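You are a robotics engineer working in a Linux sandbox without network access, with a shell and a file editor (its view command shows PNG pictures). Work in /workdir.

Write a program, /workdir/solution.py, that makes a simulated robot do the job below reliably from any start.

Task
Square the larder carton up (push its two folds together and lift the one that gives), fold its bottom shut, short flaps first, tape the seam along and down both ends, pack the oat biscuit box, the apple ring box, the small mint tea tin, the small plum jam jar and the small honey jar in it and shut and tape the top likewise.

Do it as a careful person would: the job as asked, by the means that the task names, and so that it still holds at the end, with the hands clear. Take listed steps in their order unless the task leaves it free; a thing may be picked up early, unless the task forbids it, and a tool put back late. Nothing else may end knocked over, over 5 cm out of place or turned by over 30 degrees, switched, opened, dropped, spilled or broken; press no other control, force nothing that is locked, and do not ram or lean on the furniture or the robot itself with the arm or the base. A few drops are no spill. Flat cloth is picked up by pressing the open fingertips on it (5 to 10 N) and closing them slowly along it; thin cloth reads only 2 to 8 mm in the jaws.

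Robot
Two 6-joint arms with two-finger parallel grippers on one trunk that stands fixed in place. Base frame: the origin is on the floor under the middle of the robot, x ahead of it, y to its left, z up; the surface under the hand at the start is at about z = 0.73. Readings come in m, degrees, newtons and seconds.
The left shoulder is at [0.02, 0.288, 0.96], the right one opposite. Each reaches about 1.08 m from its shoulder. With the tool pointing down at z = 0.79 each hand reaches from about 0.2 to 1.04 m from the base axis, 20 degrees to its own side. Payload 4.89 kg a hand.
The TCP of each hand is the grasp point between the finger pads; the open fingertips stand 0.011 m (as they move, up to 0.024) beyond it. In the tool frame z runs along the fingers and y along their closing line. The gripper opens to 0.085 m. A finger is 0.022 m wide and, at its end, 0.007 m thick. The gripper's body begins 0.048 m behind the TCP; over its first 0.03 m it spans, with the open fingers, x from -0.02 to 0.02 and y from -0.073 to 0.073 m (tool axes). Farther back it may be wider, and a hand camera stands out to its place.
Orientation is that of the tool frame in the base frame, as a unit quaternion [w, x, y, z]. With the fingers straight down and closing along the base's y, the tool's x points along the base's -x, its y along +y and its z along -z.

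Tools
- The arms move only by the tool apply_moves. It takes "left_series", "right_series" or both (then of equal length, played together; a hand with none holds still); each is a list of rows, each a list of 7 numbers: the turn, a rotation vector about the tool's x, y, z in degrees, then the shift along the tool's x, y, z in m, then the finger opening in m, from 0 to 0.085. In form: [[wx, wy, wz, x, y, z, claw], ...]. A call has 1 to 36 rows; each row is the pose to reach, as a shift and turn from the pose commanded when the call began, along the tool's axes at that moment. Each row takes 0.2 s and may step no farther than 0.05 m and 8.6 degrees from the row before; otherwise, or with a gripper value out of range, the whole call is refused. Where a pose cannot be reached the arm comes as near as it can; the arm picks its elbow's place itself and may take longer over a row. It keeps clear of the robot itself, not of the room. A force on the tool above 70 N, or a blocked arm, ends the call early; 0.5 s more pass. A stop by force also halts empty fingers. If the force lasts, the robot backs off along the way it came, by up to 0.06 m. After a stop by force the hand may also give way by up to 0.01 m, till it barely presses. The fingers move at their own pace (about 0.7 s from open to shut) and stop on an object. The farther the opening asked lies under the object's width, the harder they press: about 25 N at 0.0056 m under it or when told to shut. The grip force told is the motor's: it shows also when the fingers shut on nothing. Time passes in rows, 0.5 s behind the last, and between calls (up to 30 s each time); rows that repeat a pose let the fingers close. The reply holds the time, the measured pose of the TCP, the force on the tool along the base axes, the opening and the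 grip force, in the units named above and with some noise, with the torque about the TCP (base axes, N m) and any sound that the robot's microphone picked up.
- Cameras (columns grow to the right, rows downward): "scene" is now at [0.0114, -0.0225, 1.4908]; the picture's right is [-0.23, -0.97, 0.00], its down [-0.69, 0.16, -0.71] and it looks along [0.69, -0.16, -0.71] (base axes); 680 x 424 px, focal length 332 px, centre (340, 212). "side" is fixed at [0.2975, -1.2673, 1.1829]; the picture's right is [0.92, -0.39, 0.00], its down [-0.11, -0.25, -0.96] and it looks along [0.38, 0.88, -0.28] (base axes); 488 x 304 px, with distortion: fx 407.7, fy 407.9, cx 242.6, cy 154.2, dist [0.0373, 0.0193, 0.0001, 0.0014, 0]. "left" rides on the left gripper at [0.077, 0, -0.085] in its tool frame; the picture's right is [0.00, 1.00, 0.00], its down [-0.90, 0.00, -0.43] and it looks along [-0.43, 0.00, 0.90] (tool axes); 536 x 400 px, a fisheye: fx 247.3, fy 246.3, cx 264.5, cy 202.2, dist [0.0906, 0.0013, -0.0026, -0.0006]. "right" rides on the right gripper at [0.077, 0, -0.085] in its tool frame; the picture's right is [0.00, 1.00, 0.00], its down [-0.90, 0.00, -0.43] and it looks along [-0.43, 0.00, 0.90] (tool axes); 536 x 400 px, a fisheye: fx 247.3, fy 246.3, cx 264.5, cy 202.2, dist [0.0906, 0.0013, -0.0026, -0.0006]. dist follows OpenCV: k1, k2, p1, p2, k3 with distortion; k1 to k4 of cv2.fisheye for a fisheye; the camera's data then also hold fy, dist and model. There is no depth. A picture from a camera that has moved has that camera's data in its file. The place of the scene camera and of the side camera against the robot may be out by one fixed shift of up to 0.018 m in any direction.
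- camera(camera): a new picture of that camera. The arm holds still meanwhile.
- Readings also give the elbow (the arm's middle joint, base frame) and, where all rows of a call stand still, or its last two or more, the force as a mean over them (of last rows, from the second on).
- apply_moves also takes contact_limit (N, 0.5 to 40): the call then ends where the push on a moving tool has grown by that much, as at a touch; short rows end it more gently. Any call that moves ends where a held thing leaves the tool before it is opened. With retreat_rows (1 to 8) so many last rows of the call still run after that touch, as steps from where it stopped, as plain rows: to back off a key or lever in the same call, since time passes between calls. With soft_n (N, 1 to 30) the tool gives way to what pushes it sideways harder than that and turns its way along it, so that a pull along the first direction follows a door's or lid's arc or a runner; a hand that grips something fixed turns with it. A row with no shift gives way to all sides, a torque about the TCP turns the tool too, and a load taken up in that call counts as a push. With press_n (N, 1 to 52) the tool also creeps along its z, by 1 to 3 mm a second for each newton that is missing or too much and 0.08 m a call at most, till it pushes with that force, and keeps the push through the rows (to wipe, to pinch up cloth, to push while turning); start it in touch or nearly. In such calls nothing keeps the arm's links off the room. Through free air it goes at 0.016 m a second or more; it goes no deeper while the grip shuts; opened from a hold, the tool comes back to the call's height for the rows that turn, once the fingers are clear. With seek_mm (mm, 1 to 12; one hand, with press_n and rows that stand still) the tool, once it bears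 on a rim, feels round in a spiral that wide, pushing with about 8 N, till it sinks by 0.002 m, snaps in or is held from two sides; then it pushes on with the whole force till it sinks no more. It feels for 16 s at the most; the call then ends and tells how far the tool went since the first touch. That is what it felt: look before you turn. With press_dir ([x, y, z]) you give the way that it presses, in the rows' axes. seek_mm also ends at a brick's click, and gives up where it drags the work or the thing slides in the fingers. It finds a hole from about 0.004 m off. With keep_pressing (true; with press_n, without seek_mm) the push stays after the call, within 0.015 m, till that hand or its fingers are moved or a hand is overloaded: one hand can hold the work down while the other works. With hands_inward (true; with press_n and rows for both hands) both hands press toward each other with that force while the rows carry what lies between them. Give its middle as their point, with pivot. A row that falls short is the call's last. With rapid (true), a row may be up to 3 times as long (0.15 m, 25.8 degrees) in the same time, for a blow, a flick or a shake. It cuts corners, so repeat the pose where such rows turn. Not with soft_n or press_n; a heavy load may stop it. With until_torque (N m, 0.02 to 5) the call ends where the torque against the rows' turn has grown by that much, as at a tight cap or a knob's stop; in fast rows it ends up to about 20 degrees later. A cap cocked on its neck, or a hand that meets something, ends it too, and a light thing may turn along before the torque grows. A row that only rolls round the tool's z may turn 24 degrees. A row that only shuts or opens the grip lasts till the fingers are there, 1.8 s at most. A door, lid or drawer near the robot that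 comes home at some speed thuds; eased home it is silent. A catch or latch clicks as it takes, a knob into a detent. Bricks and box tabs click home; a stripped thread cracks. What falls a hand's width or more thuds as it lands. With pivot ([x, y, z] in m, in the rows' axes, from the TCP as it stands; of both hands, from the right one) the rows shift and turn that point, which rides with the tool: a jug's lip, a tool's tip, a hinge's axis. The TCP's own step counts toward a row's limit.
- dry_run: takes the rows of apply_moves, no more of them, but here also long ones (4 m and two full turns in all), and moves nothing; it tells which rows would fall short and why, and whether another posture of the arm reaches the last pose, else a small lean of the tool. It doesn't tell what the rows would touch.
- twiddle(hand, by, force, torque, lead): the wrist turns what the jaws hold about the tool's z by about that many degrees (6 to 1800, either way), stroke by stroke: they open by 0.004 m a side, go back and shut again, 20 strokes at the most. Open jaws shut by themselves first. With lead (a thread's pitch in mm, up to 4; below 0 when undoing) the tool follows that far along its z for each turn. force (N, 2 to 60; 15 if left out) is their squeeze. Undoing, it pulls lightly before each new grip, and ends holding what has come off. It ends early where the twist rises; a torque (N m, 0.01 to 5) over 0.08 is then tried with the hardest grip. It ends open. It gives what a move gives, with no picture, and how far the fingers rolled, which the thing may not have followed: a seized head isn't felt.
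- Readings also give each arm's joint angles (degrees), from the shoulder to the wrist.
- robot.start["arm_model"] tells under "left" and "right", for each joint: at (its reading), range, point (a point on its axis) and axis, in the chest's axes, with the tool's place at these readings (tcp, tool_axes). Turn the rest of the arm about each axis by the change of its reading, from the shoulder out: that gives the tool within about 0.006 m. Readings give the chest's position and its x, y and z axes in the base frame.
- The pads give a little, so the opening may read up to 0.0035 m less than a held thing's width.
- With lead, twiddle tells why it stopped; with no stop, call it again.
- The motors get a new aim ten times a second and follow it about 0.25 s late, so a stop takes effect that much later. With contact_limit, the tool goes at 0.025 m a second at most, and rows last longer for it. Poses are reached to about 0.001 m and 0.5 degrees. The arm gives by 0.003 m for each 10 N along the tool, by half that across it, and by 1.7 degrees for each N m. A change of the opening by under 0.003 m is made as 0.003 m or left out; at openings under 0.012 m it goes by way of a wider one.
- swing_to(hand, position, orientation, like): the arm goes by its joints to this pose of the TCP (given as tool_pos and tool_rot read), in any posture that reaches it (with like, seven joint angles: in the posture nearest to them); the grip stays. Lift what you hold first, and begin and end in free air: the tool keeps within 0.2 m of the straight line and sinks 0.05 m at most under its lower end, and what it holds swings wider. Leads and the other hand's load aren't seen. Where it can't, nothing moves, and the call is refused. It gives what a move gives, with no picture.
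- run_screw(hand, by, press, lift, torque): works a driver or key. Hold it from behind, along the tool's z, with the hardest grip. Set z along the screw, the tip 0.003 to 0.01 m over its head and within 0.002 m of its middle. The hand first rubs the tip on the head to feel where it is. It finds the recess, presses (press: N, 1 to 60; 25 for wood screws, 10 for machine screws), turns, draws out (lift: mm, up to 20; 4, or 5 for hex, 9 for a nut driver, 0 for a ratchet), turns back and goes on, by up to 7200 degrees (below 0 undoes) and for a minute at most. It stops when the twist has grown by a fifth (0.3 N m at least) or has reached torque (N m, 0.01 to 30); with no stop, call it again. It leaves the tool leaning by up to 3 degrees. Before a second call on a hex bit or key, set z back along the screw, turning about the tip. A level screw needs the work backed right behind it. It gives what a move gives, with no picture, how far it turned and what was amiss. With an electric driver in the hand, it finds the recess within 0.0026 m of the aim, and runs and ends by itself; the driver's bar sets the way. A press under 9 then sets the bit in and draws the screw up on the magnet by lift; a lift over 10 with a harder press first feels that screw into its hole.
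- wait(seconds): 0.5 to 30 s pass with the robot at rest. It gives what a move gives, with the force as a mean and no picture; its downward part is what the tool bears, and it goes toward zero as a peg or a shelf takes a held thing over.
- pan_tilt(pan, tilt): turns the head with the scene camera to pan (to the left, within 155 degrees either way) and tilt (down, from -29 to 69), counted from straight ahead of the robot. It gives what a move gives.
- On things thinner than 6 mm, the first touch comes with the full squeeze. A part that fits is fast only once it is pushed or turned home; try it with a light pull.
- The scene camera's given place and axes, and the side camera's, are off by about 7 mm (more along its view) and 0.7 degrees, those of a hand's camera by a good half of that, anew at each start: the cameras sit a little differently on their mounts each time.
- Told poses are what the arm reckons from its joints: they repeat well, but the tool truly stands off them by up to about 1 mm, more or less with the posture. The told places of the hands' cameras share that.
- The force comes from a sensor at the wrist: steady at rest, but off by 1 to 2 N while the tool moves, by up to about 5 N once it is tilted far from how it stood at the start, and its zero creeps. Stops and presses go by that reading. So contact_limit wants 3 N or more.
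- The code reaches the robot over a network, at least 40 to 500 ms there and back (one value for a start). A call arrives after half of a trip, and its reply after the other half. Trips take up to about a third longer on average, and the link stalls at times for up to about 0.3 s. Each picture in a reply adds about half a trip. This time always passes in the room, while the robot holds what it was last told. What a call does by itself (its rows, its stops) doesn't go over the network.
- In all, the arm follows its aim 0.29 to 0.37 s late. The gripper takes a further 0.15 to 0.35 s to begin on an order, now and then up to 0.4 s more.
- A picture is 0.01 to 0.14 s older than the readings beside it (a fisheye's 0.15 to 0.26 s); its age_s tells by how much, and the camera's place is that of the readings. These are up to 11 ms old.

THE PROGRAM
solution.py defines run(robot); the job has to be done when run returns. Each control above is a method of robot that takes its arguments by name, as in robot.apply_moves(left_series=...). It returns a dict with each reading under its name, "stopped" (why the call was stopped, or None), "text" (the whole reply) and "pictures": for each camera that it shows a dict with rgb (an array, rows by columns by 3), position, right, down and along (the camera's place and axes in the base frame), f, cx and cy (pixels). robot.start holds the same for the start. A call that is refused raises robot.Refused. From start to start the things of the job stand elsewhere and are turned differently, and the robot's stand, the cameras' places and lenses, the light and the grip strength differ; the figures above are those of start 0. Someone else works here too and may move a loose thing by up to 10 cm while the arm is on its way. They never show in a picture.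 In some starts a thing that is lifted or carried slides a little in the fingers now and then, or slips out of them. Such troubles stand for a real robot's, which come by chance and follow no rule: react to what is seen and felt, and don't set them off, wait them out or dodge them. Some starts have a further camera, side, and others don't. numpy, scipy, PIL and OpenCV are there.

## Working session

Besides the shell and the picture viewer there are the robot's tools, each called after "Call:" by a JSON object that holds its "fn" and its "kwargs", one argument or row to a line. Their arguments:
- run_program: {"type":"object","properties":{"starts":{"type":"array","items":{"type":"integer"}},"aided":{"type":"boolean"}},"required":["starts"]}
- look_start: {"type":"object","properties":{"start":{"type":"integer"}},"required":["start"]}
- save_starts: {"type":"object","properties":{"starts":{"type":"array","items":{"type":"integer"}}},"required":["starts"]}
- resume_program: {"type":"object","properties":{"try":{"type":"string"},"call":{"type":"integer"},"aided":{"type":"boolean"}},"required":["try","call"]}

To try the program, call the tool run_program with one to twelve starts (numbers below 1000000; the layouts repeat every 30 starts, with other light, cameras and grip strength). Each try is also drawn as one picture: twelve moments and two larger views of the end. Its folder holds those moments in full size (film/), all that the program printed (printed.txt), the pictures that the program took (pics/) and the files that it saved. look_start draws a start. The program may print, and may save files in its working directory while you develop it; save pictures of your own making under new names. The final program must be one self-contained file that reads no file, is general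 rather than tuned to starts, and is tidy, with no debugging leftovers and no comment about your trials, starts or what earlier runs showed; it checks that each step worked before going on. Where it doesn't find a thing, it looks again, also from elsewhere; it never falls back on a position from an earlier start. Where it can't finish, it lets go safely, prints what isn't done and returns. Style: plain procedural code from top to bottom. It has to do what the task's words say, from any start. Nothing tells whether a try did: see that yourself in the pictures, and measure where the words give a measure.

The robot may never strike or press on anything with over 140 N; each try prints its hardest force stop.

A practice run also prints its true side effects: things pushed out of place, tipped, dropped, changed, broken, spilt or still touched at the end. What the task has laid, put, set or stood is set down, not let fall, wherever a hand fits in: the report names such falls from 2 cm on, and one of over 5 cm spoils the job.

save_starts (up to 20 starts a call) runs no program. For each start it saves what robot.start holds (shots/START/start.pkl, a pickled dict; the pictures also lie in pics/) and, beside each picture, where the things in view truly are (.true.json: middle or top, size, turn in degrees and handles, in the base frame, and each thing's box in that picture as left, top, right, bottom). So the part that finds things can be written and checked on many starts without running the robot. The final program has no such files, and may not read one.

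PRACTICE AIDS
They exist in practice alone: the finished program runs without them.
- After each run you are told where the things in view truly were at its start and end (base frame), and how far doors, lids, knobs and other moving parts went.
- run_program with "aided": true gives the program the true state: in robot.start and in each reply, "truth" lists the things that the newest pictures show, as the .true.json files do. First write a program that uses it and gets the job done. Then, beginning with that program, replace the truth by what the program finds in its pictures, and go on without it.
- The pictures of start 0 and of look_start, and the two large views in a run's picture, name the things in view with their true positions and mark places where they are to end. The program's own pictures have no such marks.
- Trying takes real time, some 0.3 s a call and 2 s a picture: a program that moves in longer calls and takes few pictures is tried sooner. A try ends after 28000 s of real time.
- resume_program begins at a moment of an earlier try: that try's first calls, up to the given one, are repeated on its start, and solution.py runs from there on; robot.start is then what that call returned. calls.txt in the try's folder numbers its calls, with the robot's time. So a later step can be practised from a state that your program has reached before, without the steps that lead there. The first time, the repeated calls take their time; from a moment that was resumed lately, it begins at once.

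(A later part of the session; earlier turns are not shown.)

```bash
cd /workdir && cat src/d_carton.py
```

```text
# ---------------------------------------------------------------- squaring, standing, turning over

def square_up():
    """Stop the left fold, push the right one, lift it, and bend the walls past upright."""
    pose = find_carton(lambda: FLAT_CARTON)[0]
    ex, ey = axes_of(pose)
    folds = {'left': placed([-0.111, -0.025, 0], pose), 'right': placed([0.259, -0.025, 0], pose)}
    inward = {'left': ex, 'right': -ex}
    leans = {}

    def finger(hand, point, tilt):
        side = np.dot(inward[hand], ex)
        axes = rot(ex, leans[hand]) @ rot(ey, -side * tilt) @ frame(-UP, -ey)
        return tip_at(point, axes, 0, (0.011 * min(1, leans[hand] / 5), -0.007 * side))

    def trial(hand, lean):
        leans[hand] = lean
        if hand == 'left':
            return [finger(hand, folds[hand] + 0.02 * ex + 0.02 * UP, 10)]
        return [finger(hand, folds[hand] + 0.015 * ex + 0.02 * UP, 20), finger(hand, folds[hand] - 0.03 * ex + 0.14 * UP, -3)]

    for hand, tilt, gap in (('right', 20, 0.004), ('left', 10, 0.0005)):
        first_in_reach(hand, range(0, 40, 3), lambda lean: trial(hand, lean))
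        travel(hand, finger(hand, folds[hand] - 0.009 * inward[hand] + 0.1 * UP, tilt), 0.95)
        nudge(hand, -0.09 * UP)
        touched = nudge(hand, -0.02 * UP, step=0.002, touch=4)
        note('table', STATE[hand][0][2] - finger(hand, folds[hand], tilt)[0][2])
        if not touched or STATE[hand][0][2] > finger(hand, folds[hand], tilt)[0][2] + 0.0075:
            raise Failed('the table is not felt beside the carton')
        nudge(hand, gap * UP)
    nudge('left', 0.009 * ex, step=0.004)
    unloaded = force('right')
    touched = nudge('right', -0.035 * ex, step=0.002, touch=6)
    stop = folds['left'] + STATE['left'][0] - finger('left', folds['left'], 10)[0]
    fold = folds['right'] + STATE['right'][0] - finger('right', folds['right'], 20)[0]
    note('folds', np.dot(fold - stop, ex))
    if not touched or abs(np.dot(fold - stop, ex) - 0.364) > 0.01:
        raise Failed('the folds are not felt')

    def along(angle):
        return cos(angle) * ex + sin(angle) * UP

    def both(angle, squeeze):
        tilt = np.interp(angle, [35, 85], [10, 42])
        slide = np.interp(angle, [15, 72], [0, 0.07]) * ex
        share = np.interp(angle, [20, 60], [0.5, 0])
        hinge = fold - 2 * HALF_Y * along(2) + slide
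        return {'left': finger('left', stop + slide + share * squeeze * ex + 0.014 * (sin(tilt) - sin(10)) * UP, tilt),
                'right': finger('right', hinge + (2 * HALF_Y - (1 - share) * squeeze) * along(angle), np.interp(angle, [20, 75], [20, -8]))}

    angle, squeeze = 2, 0.024
    play([both(angle, squeeze)], step=0.003, hold=2)
    for goal, wanted in ((2, STATE['push']), (14, STATE['push']), (26, 14), (48, 12), (70, 14), (92, 16), (104, 12), (118, 6)):
        felt = np.dot(force('right') - unloaded, along(angle))
        note('square', angle, squeeze, felt, force('left'))
        if angle >= 26 and felt < 2:
            STATE['push'] += 6
            raise Failed('the fold did not come up')
        eased = squeeze + (wanted - felt) * np.interp(goal, [20, 70], [0.00085, 0.0005])
        way = [both(*pair) for pair in zip(np.linspace(angle, goal, 8)[1:], np.linspace(squeeze, eased, 8)[1:])]
        play(way if goal <= 92 else [{'right': row['right']} for row in way], step=0.006, hold=2)
        angle, squeeze = goal, eased
        if goal == 92:
            move('left', shifted(STATE['left'], 0.012 * (UP - ex)), shifted(STATE['left'], 0.1 * UP - 0.03 * ex))
            park('left')
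    nudge('right', 0.045 * along(220), step=0.002, touch=8)
    move('right', *[both(angle, 0)['right'] for angle in np.linspace(132, 66, 12)], step=0.008)
    nudge('right', 0.03 * ex + 0.05 * UP)
    STATE['carton'] = np.append(pose[:2] + 0.055 * ex[:2], pose[2])
    if find_carton(lying_carton, [88])[1][0] < 55:
        raise Failed('the carton does not stay open')


def set_carton_down():
    felt = nudge('right', -0.05 * UP, step=0.002, touch=4)
    STATE['put down'] = {}
    set_jaws('right', 0.03)
    nudge('right', 0.07 * UP)
    return felt


def stand_up(end):
    """Pinch the upper flap that points at the robot, let the carton hang from it, and set it down."""
    pose, (angle,) = find_carton(partial(lying_carton, shut=end == 'top'), [88])
    ey = axes_of(pose)[1]
    middle = A([HALF_Y * cos(angle), 0, HALF_Y + CARD])
    corners = corners_of(lying_carton(angle, end == 'top')) - middle
    pinch = A([HALF_Y * cos(angle), 0.03 - LONG_CREASE - FLAP, HALF_Y + CARD / 2])
    start = placed(middle + pinch, pose)
    offset = rot(X, -90) @ pinch
    centre = start - rot(UP, pose[2]) @ offset

    def aims(choice):
        side, final, dip = choice

        def hanging(share, yaw, over, gap):
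            turn = rot(UP, yaw) @ rot(X, -90 * share)
            height = TABLE + gap - ((corners - pinch) @ turn.T)[:, 2].min()
            return A([*over[:2], height]), turn @ rot(X, -dip * (1 - share)) @ frame(Y, side * X), 0.0
        ready = start, hanging(0, pose[2], start, 0)[1], 0.05
        goal = placed(offset, [*STATE['work'][:2], final])
        return [shifted(ready, 0.03 * UP - 0.075 * ey), shifted(ready, -0.06 * ey), ready,
                *[hanging(share, pose[2], start, 0.04) for share in np.linspace(0, 1, 16)],
                *[hanging(1, yaw, centre + rot(UP, yaw) @ offset, 0.04) for yaw in np.linspace(pose[2], final, 20)],
                hanging(1, final, goal, 0.04), hanging(1, final, goal, 0.01)]

    way = aims(first_in_reach('right', product((1, -1), (WORK_YAW - 180, WORK_YAW), range(10, 34, 2)), aims))
    travel('right', way[0])
    move('right', *way[:2], step=0.015)
    if move('right', way[2], step=0.005, touch=6) or not 0.0018 < set_jaws('right', 0) < 0.012:
        set_jaws('right', 0.05)
        move('right', way[1], step=0.015)
        raise Failed('the flap is not in the jaws')
    note('pinch', STATE['reply']['right_width'], force('right'))
    STATE['put down'] = {'right': set_carton_down}
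    move('right', *way[3:], step=0.02, hold=1)
    note('hanging', force('right'))
    STATE['carton'] = STATE['work']
    if not set_carton_down():
        raise Failed('the carton was not felt to stand')
    find_carton(partial(standing_carton, end), [0])


def tip_over():
    """Clamp the end walls between both hands and lay the carton down, its open end toward the right arm."""
    shut = standing_carton('bottom', 0, 90, 90, 90, 90)
    pose = find_carton(lambda: shut)[0]
    ex, ey = axes_of(pose)
    pivot = A([0, -0.02, MIDDLE['bottom'] - TABLE])
    corners = corners_of(shut) - pivot

    def clamp(share, gap, lift, choice):
        ahead, lean = choice
        height = lift - (corners @ rot(X, -90 * share).T)[:, 2].min()
        centre = placed([0, np.interp(share, [0, 1], [pivot[1], ahead]), height], pose)
        turning = rot(ex, 55 - 90 * share) @ frame(cos(40) * ex - sin(40) * UP, -UP)
        still = rot(ex, lean) @ frame(-sin(28) * ex - cos(28) * UP, ex)
        return {'left': tip_at(centre - (HALF_X + CARD + gap) * ex, turning, 0.05, (-0.011, 0)),
                'right': tip_at(centre + (HALF_X + CARD + gap) * ex, still, 0, (-0.011, 0))}

    choice = first_in_reach('right', product((0.036, 0.01, -0.02), range(0, 85, 5)),
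                            lambda c: [clamp(share, gap, 0.02, c)['right'] for share, gap in ((0, 0.018), (0.4, 0), (1, 0.012))])
    for hand in ('right', 'left'):
        travel(hand, clamp(0, 0.018, 0.02, choice)[hand])
    play([clamp(0, 0.01, 0, choice)], step=0.01, hold=2)
    unloaded = {hand: force(hand) for hand in BASE}

    def squeeze():
        return np.dot(force('right') - unloaded['right'] - force('left') + unloaded['left'], ex) / 2

    for gap in (-0.004, -0.006, -0.008):
        play([clamp(0, gap, 0, choice)], step=0.002, hold=2)
        note('clamp', gap, squeeze())
        if squeeze() > 6:
            break
    else:
        raise Failed('the end walls are not felt')
    play([clamp(share, gap, 0.012, choice) for share in np.linspace(0, 1, 24)], step=0.008, hold=1)
    note('turned', squeeze(), force('left'), force('right'))
    play([clamp(1, gap, 0, choice), clamp(1, 0.004, 0, choice)], step=0.002)
    play([clamp(1, 0.012, 0.02, choice)], step=0.01)
    park('left')
    STATE['carton'] = np.append(pose[:2] + choice[0] * ey[:2], pose[2])
    find_carton(partial(lying_carton, shut=True), [88])


# ---------------------------------------------------------------- folding the flaps

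def expect_push(hand, unloaded, low, high, what):
    push = (force(hand) - unloaded)[2]
    note(what, push, force(hand))
    if not low < push < high:
        raise Failed(f'{what}: the push is {push:.0f} N')


def press_down(unloaded, wanted, what):
    """Shift the left hand, which rests on the carton, until it pushes down about that hard. Gives the shift."""
    start = STATE['left'][0]
    for _ in range(4):
        push = (force('left') - unloaded)[2]
        note(what, push, force('left'))
        if abs(push - wanted) < 0.2 * wanted:
            return STATE['left'][0] - start
        nudge('left', np.clip(0.0005 * (push - wanted), -0.003, 0.003) * UP, step=0.003, hold=2)
    raise Failed(f'{what}: the push is {push:.0f} N')


def fold_short_flaps(pose, end):
    """Push both in together and well past flat, so that they stay more than half shut."""
    ex, ey = axes_of(pose)

    def on_face(hand, angle, gap, lean, tilt):
        side, tilt = (1, 0) if hand == 'right' else (-1, tilt)
        axes = rot(ex, lean) @ rot(ey, side * tilt) @ frame(-UP, side * ex)
        along, normal = cos(angle) * UP - side * sin(angle) * ex, sin(angle) * UP + side * cos(angle) * ex
        crease = placed([side * HALF_X, 0.09 * sin(lean), SHORT_CREASE], pose, MIDDLE[end])
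        radius = 0.052 if hand == 'right' else np.interp(angle, [45, 90], [0.046, 0.054])
        return tip_at(crease + radius * along + (CARD + gap + np.abs(normal @ axes[:, :2]) @ [0.011, 0.007]) * normal, axes)

    lean = first_in_reach('right', range(0, 36, 3), lambda a: [shifted(on_face('right', 0, 0.025, a, 0), 0.04 * UP)])
    tilt = first_in_reach('left', (40, 46, 52), lambda a: [on_face('left', angle, 0, lean, a) for angle in (0, 90, 121)])
    for hand in ('right', 'left'):
        travel(hand, on_face(hand, 0, 0.025, lean, tilt), MIDDLE[end] + 0.17)
    play([{hand: on_face(hand, angle, -0.002, lean, tilt) for hand in BASE} for angle in np.linspace(0, 121 if end == 'bottom' else 115, 24)], step=0.006, hold=12)
    note('short flaps', force('left'), force('right'))
    play([{hand: on_face(hand, angle, 0, lean, tilt) for hand in BASE} for angle in np.linspace(110, 50, 7)], step=0.012)
    play([{hand: shifted(STATE[hand], 0.08 * UP) for hand in BASE}], step=0.02)
    park('left')


def fold_long_flap(pose, end, side, start, half_way):
    """Press on the edge of a long flap, which keeps the carton from sliding, and draw it shut."""
    ex, ey = axes_of(pose)

    def on_edge(angle, lean, up=0.0):
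        push = min(16, 5.3 / max(sin(angle), 0.01))
        inward = np.interp(angle, [30, 50, 90], [FLAP, FLAP, FLAP - 0.006]) * sin(angle) - CARD / 2 * cos(angle) - 0.003 * cos(angle) ** 2
        height = FLAP * cos(angle) + CARD * sin(angle) - 0.00036 * push
        point = placed([-0.085, side * (HALF_Y - inward), LONG_CREASE + height + up], pose, MIDDLE[end])
        return tip_at(point, frame(sin(lean) * ex - cos(lean) * UP, -ey), 0, (0, 0.007))

    lean = first_in_reach('left', range(35, 60, 4), lambda a: [on_edge(0, a, 0.02), on_edge(90, a)])
    if np.linalg.norm(STATE['left'][0] - on_edge(start, lean)[0]) > 0.2:
        travel('left', shifted(on_edge(start, lean, 0.03), -0.04 * ex))
    move('left', on_edge(start, lean, 0.02), step=0.02, hold=1)
    unloaded = force('left')
    move('left', on_edge(start, lean, 0.008), on_edge(start, lean), step=0.003, hold=2)
    sunk = press_down(unloaded, 14, 'edge of a long flap')[2] if start < 15 else 0
    move('left', *[on_edge(angle, lean, sunk * cos(angle)) for angle in np.linspace(start, 52, 18)], step=0.004, hold=2)
    expect_push('left', unloaded, 2, 25, 'long flap half shut')
    half_way()
    move('left', *[on_edge(angle, lean, sunk * cos(angle)) for angle in np.linspace(52, 91, 12)], step=0.005, hold=8)
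    expect_push('left', unloaded, 2, 30, 'long flap shut')
    move('left', *[on_edge(angle, lean) for angle in np.linspace(90, 45, 6)], on_edge(45, lean, 0.05), step=0.012)


def fold_long_flaps(pose, end, far, near, left, right):
    """The right hand keeps both short flaps down until the left has a long flap over them."""
    ex, ey = axes_of(pose)
    if left < 38:
        keeper = tip_at(placed([FLAP * (sin(near) - sin(far)) / 2, -0.03, LONG_CREASE - 0.008], pose, MIDDLE[end]), frame(-UP, -ey), OPEN)
        travel('right', shifted(keeper, 0.1 * UP), MIDDLE[end] + 0.2, hold=2)
        unloaded = force('right')
        move('right', keeper, step=0.012, hold=2, touch=20)
        expect_push('right', unloaded, -3, 15, 'short flaps held')
        away = shifted(keeper, 0.11 * UP - 0.005 * ey), shifted(keeper, 0.14 * UP + 0.05 * ex - 0.1 * ey)
        fold_long_flap(pose, end, 1, left, partial(move, 'right', *away, step=0.02))
    else:
        park('right')
    if right < 38:
        fold_long_flap(pose, end, -1, right, lambda: None)
    park('left')


def fold_flaps(end):
    """Look how far the flaps are, and fold whichever are next until all lie in."""
    states = (0, 0, 0, 0, 0), (0, 66, 66, 0, 0), (0, 80, 80, 40, 0), (0, 86, 86, 46, 46)
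    for _ in range(5):
        pose, (_, far, near, left, right) = find_carton(partial(standing_carton, end), *states)
        if min(far, near) < 50:
            fold_short_flaps(pose, end)
        elif min(left, right) < 38:
            fold_long_flaps(pose, end, far, near, left, right)
        else:
            return
    raise Failed('the flaps do not stay folded')
```

```bash
cd /workdir && cat src/e_tape.py src/f_pack.py src/g_run.py
```

```text
# ---------------------------------------------------------------- taping

def tool_in_gun(slant):
    return frame([sin(slant), 0, -cos(slant)], X)


def find_gun():
    guess = STATE['gun']
    for swivel in (20, -80, 150, 35):
        view = look('right', placed([0, 0, 0.05], guess), 0.27, swivel)
        pose, score = search(view, GUN, guess, 0.12, 40, 0.006)
        note('gun', pose, score, view=view, body=GUN)
        if score > 0.55 and np.linalg.norm(pose[:2] - guess[:2]) < 0.05:
            STATE['gun'] = pose
            return pose
        guess = pose if score > 0.55 else find_on_table('tape gun', GUN, 0, 180)
    raise Failed('the tape gun is not to be seen')


def gun_lift(pose, slant, grip):
    """Aims that tip the gun up on its nose, drawing it nearer as far as the reach needs, and lift it."""
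    start = placed(grip, pose, TABLE + GUN_MIDDLE)
    home = level(BASE['right'] - start)

    def way(pull):
        aims = []
        for angle in np.linspace(0, 65, 25):
            gun = rot(UP, pose[2]) @ rot(Y, angle)
            height = TABLE - (gun @ (GUN_NOSE - grip))[2]
            aims.append((A([*start[:2], height]) + home * pull * angle / 65, gun @ tool_in_gun(slant), 0.0))
        hanging = rot(UP, pose[2]) @ rot(Y, 90) @ tool_in_gun(slant)
        spot = BASE['right'] - 0.52 * home
        return aims + [shifted(aims[-1], 0.03 * UP + 0.01 * home), (A([*spot[:2], TABLE + 0.31]), hanging, 0.0)]
    return way(first_in_reach('right', np.arange(0, 0.25, 0.02), way))


def swivel_to(axes):
    """Turn the right hand about the upright to about these axes, the way round that its wrist allows."""
    position, now, opening = STATE['right']
    ahead = np.degrees(np.arctan2(axes[1, 1], axes[0, 1]) - np.arctan2(now[1, 1], now[0, 1])) % 360

    def way(angle):
        return [(position, rot(UP, part) @ now, opening) for part in np.linspace(0, angle, 30)]
    move('right', *way(first_in_reach('right', sorted((ahead, ahead - 360), key=abs), way)))


def take_gun():
    pose = find_gun()
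    for twist in (0, 4, -4, 8, -8, 12, -12, 16, -16):
        try:
            way = gun_lift(pose + [0, 0, twist], GUN_SLANT, GUN_GRIP)
            break
        except Failed:
            continue
    else:
        raise Failed('the tape gun is out of reach')
    grasp = placed(GUN_GRIP, pose, TABLE + GUN_MIDDLE), way[0][1], 0.05
    travel('right', shifted(grasp, -0.07 * grasp[1][:, 2] + 0.02 * UP), 0.95)
    move('right', shifted(grasp, -0.04 * grasp[1][:, 2]), grasp, step=0.01, hold=2)
    width = set_jaws('right', 0)
    note('gun grip', width, force('right'))
    if not 0.015 < width < 0.027:
        raise Failed('the gun\'s handle is not in the jaws')
    STATE.setdefault('gun place', pose + [0, 0, twist])
    STATE['put down'], STATE['gun grip'] = {'right': return_gun}, (GUN_SLANT, GUN_GRIP)
    move('right', *way, step=0.02, hold=2)


def gun_in_hand():
    """Whether the roll is seen in the hand. From it follow the tool's slant against the gun and the gripped point."""
    view = snap('right')
    position, axes, _ = read_aim('right')

    def roll(v):
        gun = axes @ tool_in_gun(v[0]).T
        return {layer: [position + (parts[0] - GUN_MIDDLE * UP - v[1:]) @ gun.T - TABLE * UP] for layer, parts in GUN.items()}
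    fit = np.append(*STATE['gun grip'])
    for gap in (16, 6, 2):
        fit = polish(lambda v: agreement(view, roll(v), np.zeros(3), gap), fit, gap * A([0.2, 4e-4, 2e-4, 4e-4]))
    seen = agreement(view, roll(fit), np.zeros(3)) > 0.5
    note('in hand', fit[0], fit[1:] * 1000, agreement(view, roll(fit), np.zeros(3)), view=view, pose=np.zeros(3), body=roll(fit))
    if seen:
        STATE['gun grip'] = fit[0], fit[1:]
    return seen


def return_gun():
    gun_in_hand()
    way = gun_lift(STATE['gun place'], *STATE['gun grip'])[::-1]
    move('right', (way[0][0], *STATE['right'][1:]), step=0.03)
    swivel_to(way[0][1])
    move('right', *way, step=0.02, hold=1)
    note('gun down', force('right'))
    STATE['put down'], STATE['gun'] = {}, STATE.pop('gun place')
    set_jaws('right', 0.05)
    nudge('right', -0.06 * STATE['right'][1][:, 2] + 0.02 * UP, step=0.02)


def hold_flaps(pose, end):
    """Press both long flaps shut with the left hand's fingers, which follow the flaps inward."""
    ex = axes_of(pose)[0]

    def holder(lean, angle, up=0.0):
        point = placed([-0.07, 0, LONG_CREASE + 0.051 * cos(angle) + CARD * sin(angle) + up], pose, MIDDLE[end])
        opening = 2 * (HALF_Y - 0.051 * sin(angle) + CARD * cos(angle))
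        return tip_at(point, frame(sin(lean) * ex - cos(lean) * UP, -UP), opening, (0.011, 0))

    lean = first_in_reach('left', range(40, 60, 3), lambda a: [holder(a, 45, 0.045), holder(a, 90)])
    travel('left', holder(lean, 45, 0.045), hold=1)
    unloaded = force('left')
    move('left', *[holder(lean, angle, -0.004 * (angle - 45) / 45) for angle in range(45, 91, 3)], step=0.01)
    move('left', holder(lean, 90, -0.012), step=0.003, hold=2)
    press_down(unloaded, 18, 'long flaps held')


def hold_beside_seam(pose, end):
    """Move the left hand off the seam, onto the carton's far edge, leaning out of the gun's way."""
    def holder(choice, up):
        lean, bearing = choice
        point = placed([-0.055, 0.062, LONG_CREASE + CARD + up], pose, MIDDLE[end])
        toward = rot(UP, pose[2] - bearing) @ X
        axes = frame(sin(lean) * toward - cos(lean) * UP, np.cross(UP, toward))
        return tip_at(point, axes, 0, (0, -0.007 * np.sign(axes[2, 1])))

    choice = first_in_reach('left', product((48, 56, 64), range(50, 15, -4)), lambda c: [holder(c, 0.02), holder(c, 0)])
    nudge('left', 0.02 * UP, step=0.005)
    move('left', holder(choice, 0.02), step=0.02, hold=2)
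    unloaded = force('left')
    move('left', holder(choice, -0.01), step=0.004, hold=2)
    press_down(unloaded, 20, 'carton held')


def slit(view, pose, end, xs, ys):
    """How strongly the dark line of an untaped seam shows at these places on the carton's top."""
    points = placed(box(xs, ys, [LONG_CREASE + CARD]), pose, MIDDLE[end]).reshape(len(xs), len(ys), 3)
    right, seam, left = (sample(view, 'bright', points + aside * axes_of(pose)[1]) for aside in (-0.004, 0, 0.004))
    return np.nan_to_num(np.clip(np.minimum(left, right) - seam, 0, 1))


def seam_offset(pose, end, tape_web):
    """How far the seam lies to the side of the gun's tape, as the left hand's camera sees them."""
    view = snap('left')
    shifts = np.arange(-0.024, 0.024, 0.0005)
    dark = slit(view, pose, end, np.arange(-0.1, 0.03, 0.003), shifts).mean(0)
    tape = agreement(view, tape_web, np.zeros(3), 2, shifts=shifts[:, None, None] * axes_of(pose)[1])
    note('seam', shifts[dark.argmax()], dark.max(), 'tape', shifts[tape.argmax()], tape.max(), view=view, body=tape_web, pose=np.zeros(3))
    return shifts[dark.argmax()] - shifts[tape.argmax()] if dark.max() > 0.25 and tape.max() > 0.25 else 0


def roller(x, z, facing, lean, push, gap=0.0):
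    """The aim that presses the gun's roller on a point of the seam's path. It allows for the give of arm and grip.

    The point lies x along the seam and z over it, on a face turned up from the far end wall by facing.
    """
    (pose, end), (slant, grip) = STATE['taping'], STATE['gun grip']
    ex, ey = axes_of(pose)
    normal, back = cos(facing) * ex + sin(facing) * UP, sin(facing) * ex - cos(facing) * UP
    nose = sin(lean) * ex - cos(lean) * UP
    gun = np.column_stack([nose, np.cross(-ey, nose), -ey])
    lever = gun @ (ROLLER - grip)
    load = push * (normal + 0.25 * back)
    swing = unit(np.cross(ey, lever))
    give = 0.0004 * (load - 4.5 * UP) + 0.0018 * np.dot(load - 1.9 * UP, swing) * swing
    centre = placed([x, 0, LONG_CREASE + CARD + z], pose, MIDDLE[end]) + (ROLLER_RADIUS + gap) * normal
    return centre + STATE['path shift'] - give - lever, gun @ tool_in_gun(slant), 0.0


def hover(*station):
    STATE['station'] = station
    move('right', roller(*station, 0, 0.012), step=0.015, hold=2)
    STATE['unloaded'] = force('right')


def roll(*stations):
    STATE['station'], STATE['heard'] = stations[-1][:4], ''
    if move('right', *[roller(*station) for station in stations], step=0.004, turn=4, hold=2, touch=20):
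        raise Failed('the tape gun is caught on the carton')
    note('roll', stations[-1], (force('right') - STATE['unloaded']) @ rot(UP, STATE['taping'][0][2]), STATE['reply']['right_width'], STATE['path shift'] @ rot(UP, STATE['taping'][0][2]) * 1000)


def settle(x, z, facing, lean, push):
    """Press the roller on one point, and shift the whole path until the push there is as planned."""
    normal = cos(facing) * axes_of(STATE['taping'][0])[0] + sin(facing) * UP
    give = np.dot(roller(x, z, facing, lean, 0)[0] - roller(x, z, facing, lean, 1)[0], normal)
    for _ in range(5):
        roll((x, z, facing, lean, push))
        excess = np.dot(force('right') - STATE['unloaded'], normal) - push
        STATE['path shift'] = STATE['path shift'] + np.clip(excess * give, -0.005, 0.005) * normal
        if abs(excess) < 2:
            return
    raise Failed('the carton is not felt under the roller')


def lift_off():
    x, z, facing, lean = STATE['station']
    above = roller(x, 0.07, facing, 15, 0, 0.035)
    move('right', roller(x, z, facing, lean, 0, 0.03), step=0.008)
    move('right', above, shifted(above, -0.15 * axes_of(STATE['taping'][0])[1]), step=0.02)


def tab_laid(end, wall):
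    """Whether tape has been heard to come off the roll on this end wall."""
    if 'rip' in STATE['heard']:
        STATE['tabs'].add((end, wall))
    return (end, wall) in STATE['tabs']


def lay_strip(pose, end):
    """Roll one strip up the far end wall, along the seam and down the near end wall, and cut it."""
    ex, ey = axes_of(pose)
    edge = HALF_X + CARD
    STATE['path shift'] = STATE['path shift'] - 0.04 * ey
    hover(0.095, 0, 90, 28)
    settle(0.095, 0, 90, 28, 7)
    nudge('right', 0.02 * UP, step=0.01)
    STATE['path shift'] = STATE['path shift'] + 0.04 * ey
    lean = first_in_reach('right', (-20, -10, 0), lambda a: [roller(edge, z, 0, a, 0, 0.02) for z in (0.02, -TAB)])
    move('right', roller(edge, 0.02, 0, lean, 0, 0.015), step=0.02)
    for aside in (0, 0.007, -0.014):
        STATE['path shift'] = STATE['path shift'] + aside * ey
        hover(edge, -TAB, 0, lean)
        settle(edge, -TAB, 0, lean, 4)
        roll((edge, -TAB, 0, lean, 6.5), (edge, 0.035 - TAB, 0, lean, 6.5))
        if tab_laid(end, 'far'):
            break
        nudge('right', 0.02 * ex, step=0.01)
    else:
        raise Failed('the tape does not take')
    roll(*[(edge, 0, facing, lean + (10 - lean) * facing / 90, 6) for facing in range(0, 91, 15)], (0.085, 0, 90, 28, 8))
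    roll((0.07, 0, 90, 30, 9), (0.02, 0, 90, 30, 9), (0.02, 0, 90, 30, 5))
    hold_beside_seam(pose, end)
    settle(0.02, 0, 90, 30, 8)
    roll((-0.09, 0, 90, 55, 8), (-edge - 0.015, 0, 90, 62, 5))
    STATE['path shift'] = STATE['path shift'] - 0.004 * ex
    roll((-edge, -0.014, 180, 62, 0, 0.004), (-edge, -0.017, 180, 62, 3))
    settle(-edge, -0.017, 180, 62, 5)
    roll((-edge, -TAB, 180, 62, 6.5))
    tab_laid(end, 'near')
    for lean in (50, 42, 34):
        roll((-edge, -TAB, 180, lean, 5))
        if 'snap' in STATE['heard']:
            break


def tape_seam(pose, end):
    STATE['taping'], STATE['path shift'] = (pose, end), np.zeros(3)
    swivel_to(roller(0, 0, 90, 0, 0)[1])
    if not gun_in_hand():
        raise Failed('the tape gun is not seen in the hand')
    slant, grip = STATE['gun grip']
    move('right', *[roller(HALF_X, 0, 90, 0, 0, gap) for gap in (0.06, 0.015)], step=0.03, hold=2)
    position, axes, _ = read_aim('right')
    web = [position + (part - grip) @ (axes @ tool_in_gun(slant).T).T - TABLE * UP for part in TAPE_WEB]
    STATE['path shift'] = seam_offset(pose, end, {'tape': web}) * axes_of(pose)[1]
    try:
        lay_strip(pose, end)
    finally:
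        if STATE['put down']:
            lift_off()
    nudge('left', 0.03 * UP, step=0.01)


def check_tape(end):
    pose = find_carton(partial(standing_carton, end, 0, 90, 90, 90, 90))[0]
    view = snap('right')
    bare = slit(view, pose, end, np.arange(-0.099, 0.1, 0.002), np.arange(-0.01, 0.01, 0.0005)).reshape(10, 10, -1).mean(1).max()
    band = sample(view, 'orange', placed(box(np.arange(-0.1, 0.1, 0.02), [0, 0.04], [LONG_CREASE + CARD]), pose, MIDDLE[end]))
    note('taped', bare, np.max(band[::2] - band[1::2]))
    if bare > 0.3 or not np.any(band[::2] - band[1::2] > 0.2):
        raise Failed('the seam is not taped all along')
    if (end, 'near') not in STATE['tabs']:
        raise Failed('the tape does not go down the near end')


def tape(end):
    pose = find_carton(partial(standing_carton, end, 0, 86, 86), (46, 46), (90, 90))[0]
    park('right')
    hold_flaps(pose, end)
    pose = find_carton(partial(standing_carton, end, 0, 90, 90, 90, 90))[0]
    take_gun()
    checkpoint('gun in hand', pose=pose)
    tape_seam(pose, end)
    park('left')
    return_gun()
    check_tape(end)


# ---------------------------------------------------------------- packing

def blocks_around(goods, name):
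    """The carton and the other goods as (middle, yaw, half sizes)."""
    carton = STATE['carton']
    blocks = [(placed([0, 0, 0.09], carton), carton[2], A([HALF_X + 0.012, HALF_Y + 0.012, 0.09]))]
    for other, (pose, stand, _) in goods.items():
        if other != name:
            half = A(GOODS[other][:3]) / 2 * ([0.9, 0.9, 1] if GOODS[other][3] else 1)
            blocks.append((placed([0, 0, stand + half[2]], pose), pose[2], half))
    return blocks


def room(aim, blocks):
    """The least gap between the hand's outermost points and these blocks."""
    half = aim[2] / 2
    points = np.vstack([box([-0.011, 0.011], [-half - 0.011, half + 0.011], [0.015]), box([-0.012, 0.012], [-half - 0.031, half + 0.031], [-0.028]),
                        box([-0.018, 0.018], [-0.07, 0.07], [-0.08]), box([-0.058, 0.06, 0.1], [-0.018, 0.018], [-0.088, -0.115])])
    points = aim[0] + points @ aim[1].T
    return min(np.linalg.norm(np.maximum(np.abs((points - middle) @ rot(UP, yaw)) - sizes, 0), axis=1).min() for middle, yaw, sizes in blocks)


def grasp_of(name, pose, stand, yaw, lean):
    width, height = GOODS[name][1:3]
    axes = frame(-UP, rot(UP, yaw) @ X) @ rot(Y, -lean)
    position, _, _ = tip_at(placed([0, 0, stand + height - 0.018], pose), axes, width)
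    return position, axes, width + 0.02


def grasps(hand, name, pose, stand, leans, blocks):
    """Each (yaw, lean) that is in reach and has room for the hand, the roomiest and most upright first."""
    length, width, _, is_round = GOODS[name][:4]
    options = []
    for yaw, lean in product(pose[2] + np.arange(0, 360, 15 if is_round else 90 if length == width else 180), leans):
        aim = grasp_of(name, pose, stand, yaw, lean)
        if reaches(hand, aim, shifted(aim, 0.08 * UP)) and room(aim, blocks) > 0.004:
            options.append((min(room(aim, blocks), 0.015) - 3e-4 * abs(lean) - 1e-5 * abs(joints_for(hand, *aim[:2])[5]), yaw, lean))
    return [option[1:] for option in sorted(options, reverse=True)]


def packing_leans(name):
    """Leans about the jaws' closing line that keep the hand's body inside the end flaps."""
    return (12, 18, 24) if GOODS[name][4] else (-8, -13, -18)


def look_at_goods(names):
    """Poses of the goods still to pack; the first one named must be among them."""
    for swivel in (35, -80, 150):
        view = look('right', placed([0, 0, 0.06], STATE['goods']), 0.26, swivel)
        goods = find_goods(view, names, STATE['goods'], 0.22)
        note('goods', {n: (np.round(g[0], 4).tolist(), g[1], round(float(g[2]), 2)) for n, g in goods.items()})
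        if names[0] in goods:
            return goods
    raise Failed(f'the {names[0]} is not to be seen')


def pick(hand, name, pose, stand, yaw, lean):
    """Grip one of the goods after a last close look. Gives its foot's place in the tool's axes."""
    travel(hand, (*shifted(grasp_of(name, pose, stand, yaw, lean), 0.08 * UP)[:2], OPEN), hold=2)
    view = snap(hand)
    fits = [(*search(view, top_of(name, height), pose, 0.027, 0 if GOODS[name][3] else 6, 0.003), height) for height in (0, BOARD)]
    seen, score, height = max(fits, key=lambda fit: fit[1] + 0.05 * (fit[2] == stand))
    note('close look', name, seen, seen - pose, score, height, view=view, body=top_of(name, height))
    if score < 0.55 or np.linalg.norm(seen[:2] - pose[:2]) > 0.02:
        raise Failed(f'the {name} is no longer where it was')
    if hand == 'right':
        yaw, pose, stand = yaw + (0 if GOODS[name][3] else seen[2] - pose[2]), seen, height
    grasp = grasp_of(name, pose, stand, yaw, lean)
    move(hand, shifted(grasp, 0.035 * UP), step=0.02)
    if move(hand, grasp, step=0.005, touch=8):
        raise Failed(f'the fingers met something on the way to the {name}')
    width = set_jaws(hand, GOODS[name][1] - 0.008)
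    note('grip', width, STATE['reply'][hand + '_grip_force'])
    if abs(width - GOODS[name][1]) > 0.0065:
        raise Failed(f'the {name} is not in the jaws')
    STATE['put down'] = {hand: partial(set_down, hand, name, (*grasp[:2], STATE[hand][2]))}
    nudge(hand, 0.08 * UP, step=0.015)
    return grasp[1].T @ (placed([0, 0, stand], pose) - grasp[0])


def let_go(hand, name):
    STATE['put down'] = {}
    set_jaws(hand, GOODS[name][1] + 0.006)


def set_down(hand, name, aim):
    travel(hand, shifted(aim, 0.03 * UP), max(1.0, STATE[hand][0][2]))
    if not nudge(hand, -0.045 * UP, step=0.002, touch=4):
        raise Failed(f'nothing was felt under the {name}')
    let_go(hand, name)
    nudge(hand, 0.08 * UP, step=0.015)


def packing_aim(name, foot, lean, up):
    """The aim with the thing this high over its place. Low down the hand tips toward the middle, to clear the long flaps."""
    pose = STATE['carton']
    ex = axes_of(pose)[0]
    width, height, _, x, side = GOODS[name][1:]
    tilt = np.interp(up, [0.08, 0.16], [13, 0])
    axes = rot(ex, tilt * side) @ frame(-UP, ex if x <= 0 else -ex) @ rot(Y, -lean)
    y = side * (0.022 + (height - 0.018) * sin(tilt))
    return placed([x, y, up + width / 2 * sin(tilt)], pose, FLOOR) - axes @ foot, axes, STATE['right'][2]


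def put_in_carton(name, foot, lean):
    aim = partial(packing_aim, name, foot, lean)
    outward = GOODS[name][5] * axes_of(STATE['carton'])[1]
    travel('right', aim(0.19), hold=1)
    if move('right', *map(aim, (0.16, 0.12, 0.08, 0.012)), step=0.006, touch=6) and STATE['right'][0][2] > aim(0.03)[0][2]:
        raise Failed(f'the {name} met something on the way into the carton')
    nudge('right', 0.003 * (outward + UP))
    touched = nudge('right', -0.025 * UP, step=0.002, touch=4)
    note('set', name, touched, STATE['right'][0] - aim(0)[0], force('right'))
    if not touched or STATE['right'][0][2] > aim(0.025)[0][2]:
        raise Failed(f'the floor was not felt under the {name}')
    let_go('right', name)
    nudge('right', 0.025 * UP, step=0.005)
    move('right', *map(aim, (0.045, 0.08, 0.12, 0.16)), step=0.02)


def move_to_bare_table(name, goods, table):
    """Set one of the goods down where the right hand can take it for packing. Gives that place, or None."""
    (pose, stand, _), blocks = goods[name], blocks_around(goods, name)
    foot = box([-1, 0, 1], [-1, 1], [0]) * GOODS[name][:3] / 2
    spots = table['grid'][::2, ::2].reshape(-1, 3)
    spots = spots[(distance_to(~table['bare'], spots) > 0.05) & (np.linalg.norm(spots - BASE['right'], axis=1) < 0.97)]
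    places = [A([*spot[:2], pose[2] + turn]) for spot in sorted(spots, key=lambda s: np.linalg.norm(s[:2] - pose[:2])) for turn in (0, 45, -45, 90, -90)]
    places = [place for place in places if distance_to(~table['bare'], placed(foot, place)).min() > 0.027]
    for hand in ('left', 'right'):
        for (yaw, lean), place in product(grasps(hand, name, pose, stand, range(-48, 49, 8), blocks)[:12], places[:1000]):
            aim = grasp_of(name, place, 0, yaw + place[2] - pose[2], lean)
            if reaches(hand, aim, shifted(aim, 0.1 * UP)) and room(aim, blocks) > 0.015 and all(
                    grasps('right', name, place + [0.01, 0.01, error], 0, packing_leans(name), blocks) for error in (-5, 5)):
                pick(hand, name, pose, stand, yaw, lean)
                set_down(hand, name, (*aim[:2], STATE[hand][2]))
                park('left')
                return place
    return None


def make_way(name, goods):
    """Bring a thing within reach or, where others crowd it, move the nearest of them."""
    table = table_map(next(scene_views()))
    for other in sorted(goods, key=lambda n: np.linalg.norm(goods[n][0][:2] - goods[name][0][:2])):
        place = move_to_bare_table(other, goods, table)
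        if place is not None:
            goods[other] = place, 0, 1
            goods.update(find_goods(look('right', placed([0, 0, 0.06], place), 0.24), [other], place, 0.03))
            return
    raise Failed(f'the {name} is out of reach')


def pack(names):
    name = names[0]
    find_carton(partial(standing_carton, 'top'))
    goods = look_at_goods(names)
    for _ in range(4):
        pose, stand, _ = goods[name]
        for yaw, lean in grasps('right', name, pose, stand, packing_leans(name), blocks_around(goods, name)):
            return put_in_carton(name, pick('right', name, pose, stand, yaw, lean), lean)
        make_way(name, goods)
    raise Failed(f'the {name} cannot be gripped for packing')


# ---------------------------------------------------------------- the job

def survey():
    calibrate()
    STATE['gun'] = find_on_table('tape gun', GUN, 0, 180)
    table = table_map(snap('scene'))
    STATE['work'] = choose_work_place(table, STATE['carton'])
    red = table['grid'][table['red']]
    STATE['goods'] = red[np.linalg.norm(red - np.median(red, 0), axis=1) < 0.25].mean(0) * [1, 1, 0]
    note('survey', STATE['gun'], STATE['work'], STATE['goods'])


STEPS = [
    ('find the carton, the tape gun and the goods', survey),
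    ('square the carton up', square_up),
    ('stand it bottom up', partial(stand_up, 'bottom')),
    ('fold the bottom shut', partial(fold_flaps, 'bottom')),
    ('tape the bottom', partial(tape, 'bottom')),
    ('tip the carton over', tip_over),
    ('stand it top up', partial(stand_up, 'top')),
    *[('pack the ' + name, partial(pack, list(GOODS)[i:])) for i, name in enumerate(GOODS)],
    ('fold the top shut', partial(fold_flaps, 'top')),
    ('tape the top', partial(tape, 'top')),
    ('take the hands away', partial(park, 'left', 'right')),
]


def begin(robot):
    STATE.update({'robot': robot, 'reply': robot.start, 'put down': {}, 'heard': '', 'tabs': set(), 'push': 43, 'scene shift': np.zeros(3),
                  'mount': {camera: np.zeros(6) for camera in ('scene', 'left', 'right')}})
    for hand in BASE:
        STATE[hand] = (None, None, OPEN)
        STATE[hand] = read_aim(hand)


def worked(name, step):
    try:
        step()
    except (Failed, STATE['robot'].Refused) as trouble:
        print(f'{name}: {trouble}')
        return False
    return True


def withdraw(hand):
    position, axes, opening = STATE[hand]
    if position[2] < CLEAR - 0.05:
        move(hand, (position - 0.03 * axes[:, 2] + 0.005 * UP, axes, opening), step=0.01)
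    park(hand)


def back_off():
    """After a failure: put down what is held and take the hands away."""
    for hand in BASE:
        if hand in STATE['put down']:
            worked('put down', STATE['put down'][hand])
            STATE['put down'] = {}
        worked('take the hand away', partial(withdraw, hand))


def run(robot):
    begin(robot)
    for done, (name, step) in enumerate(STEPS):
        for _ in range(3):
            if worked(name, step):
                break
            back_off()
        else:
            print('Not done:', '; '.join(name for name, _ in STEPS[done:-1]))
            return
    print('The carton is packed and taped shut.')


def note(*args, **kw):
    pass


def checkpoint(*args, **kw):
    pass
```

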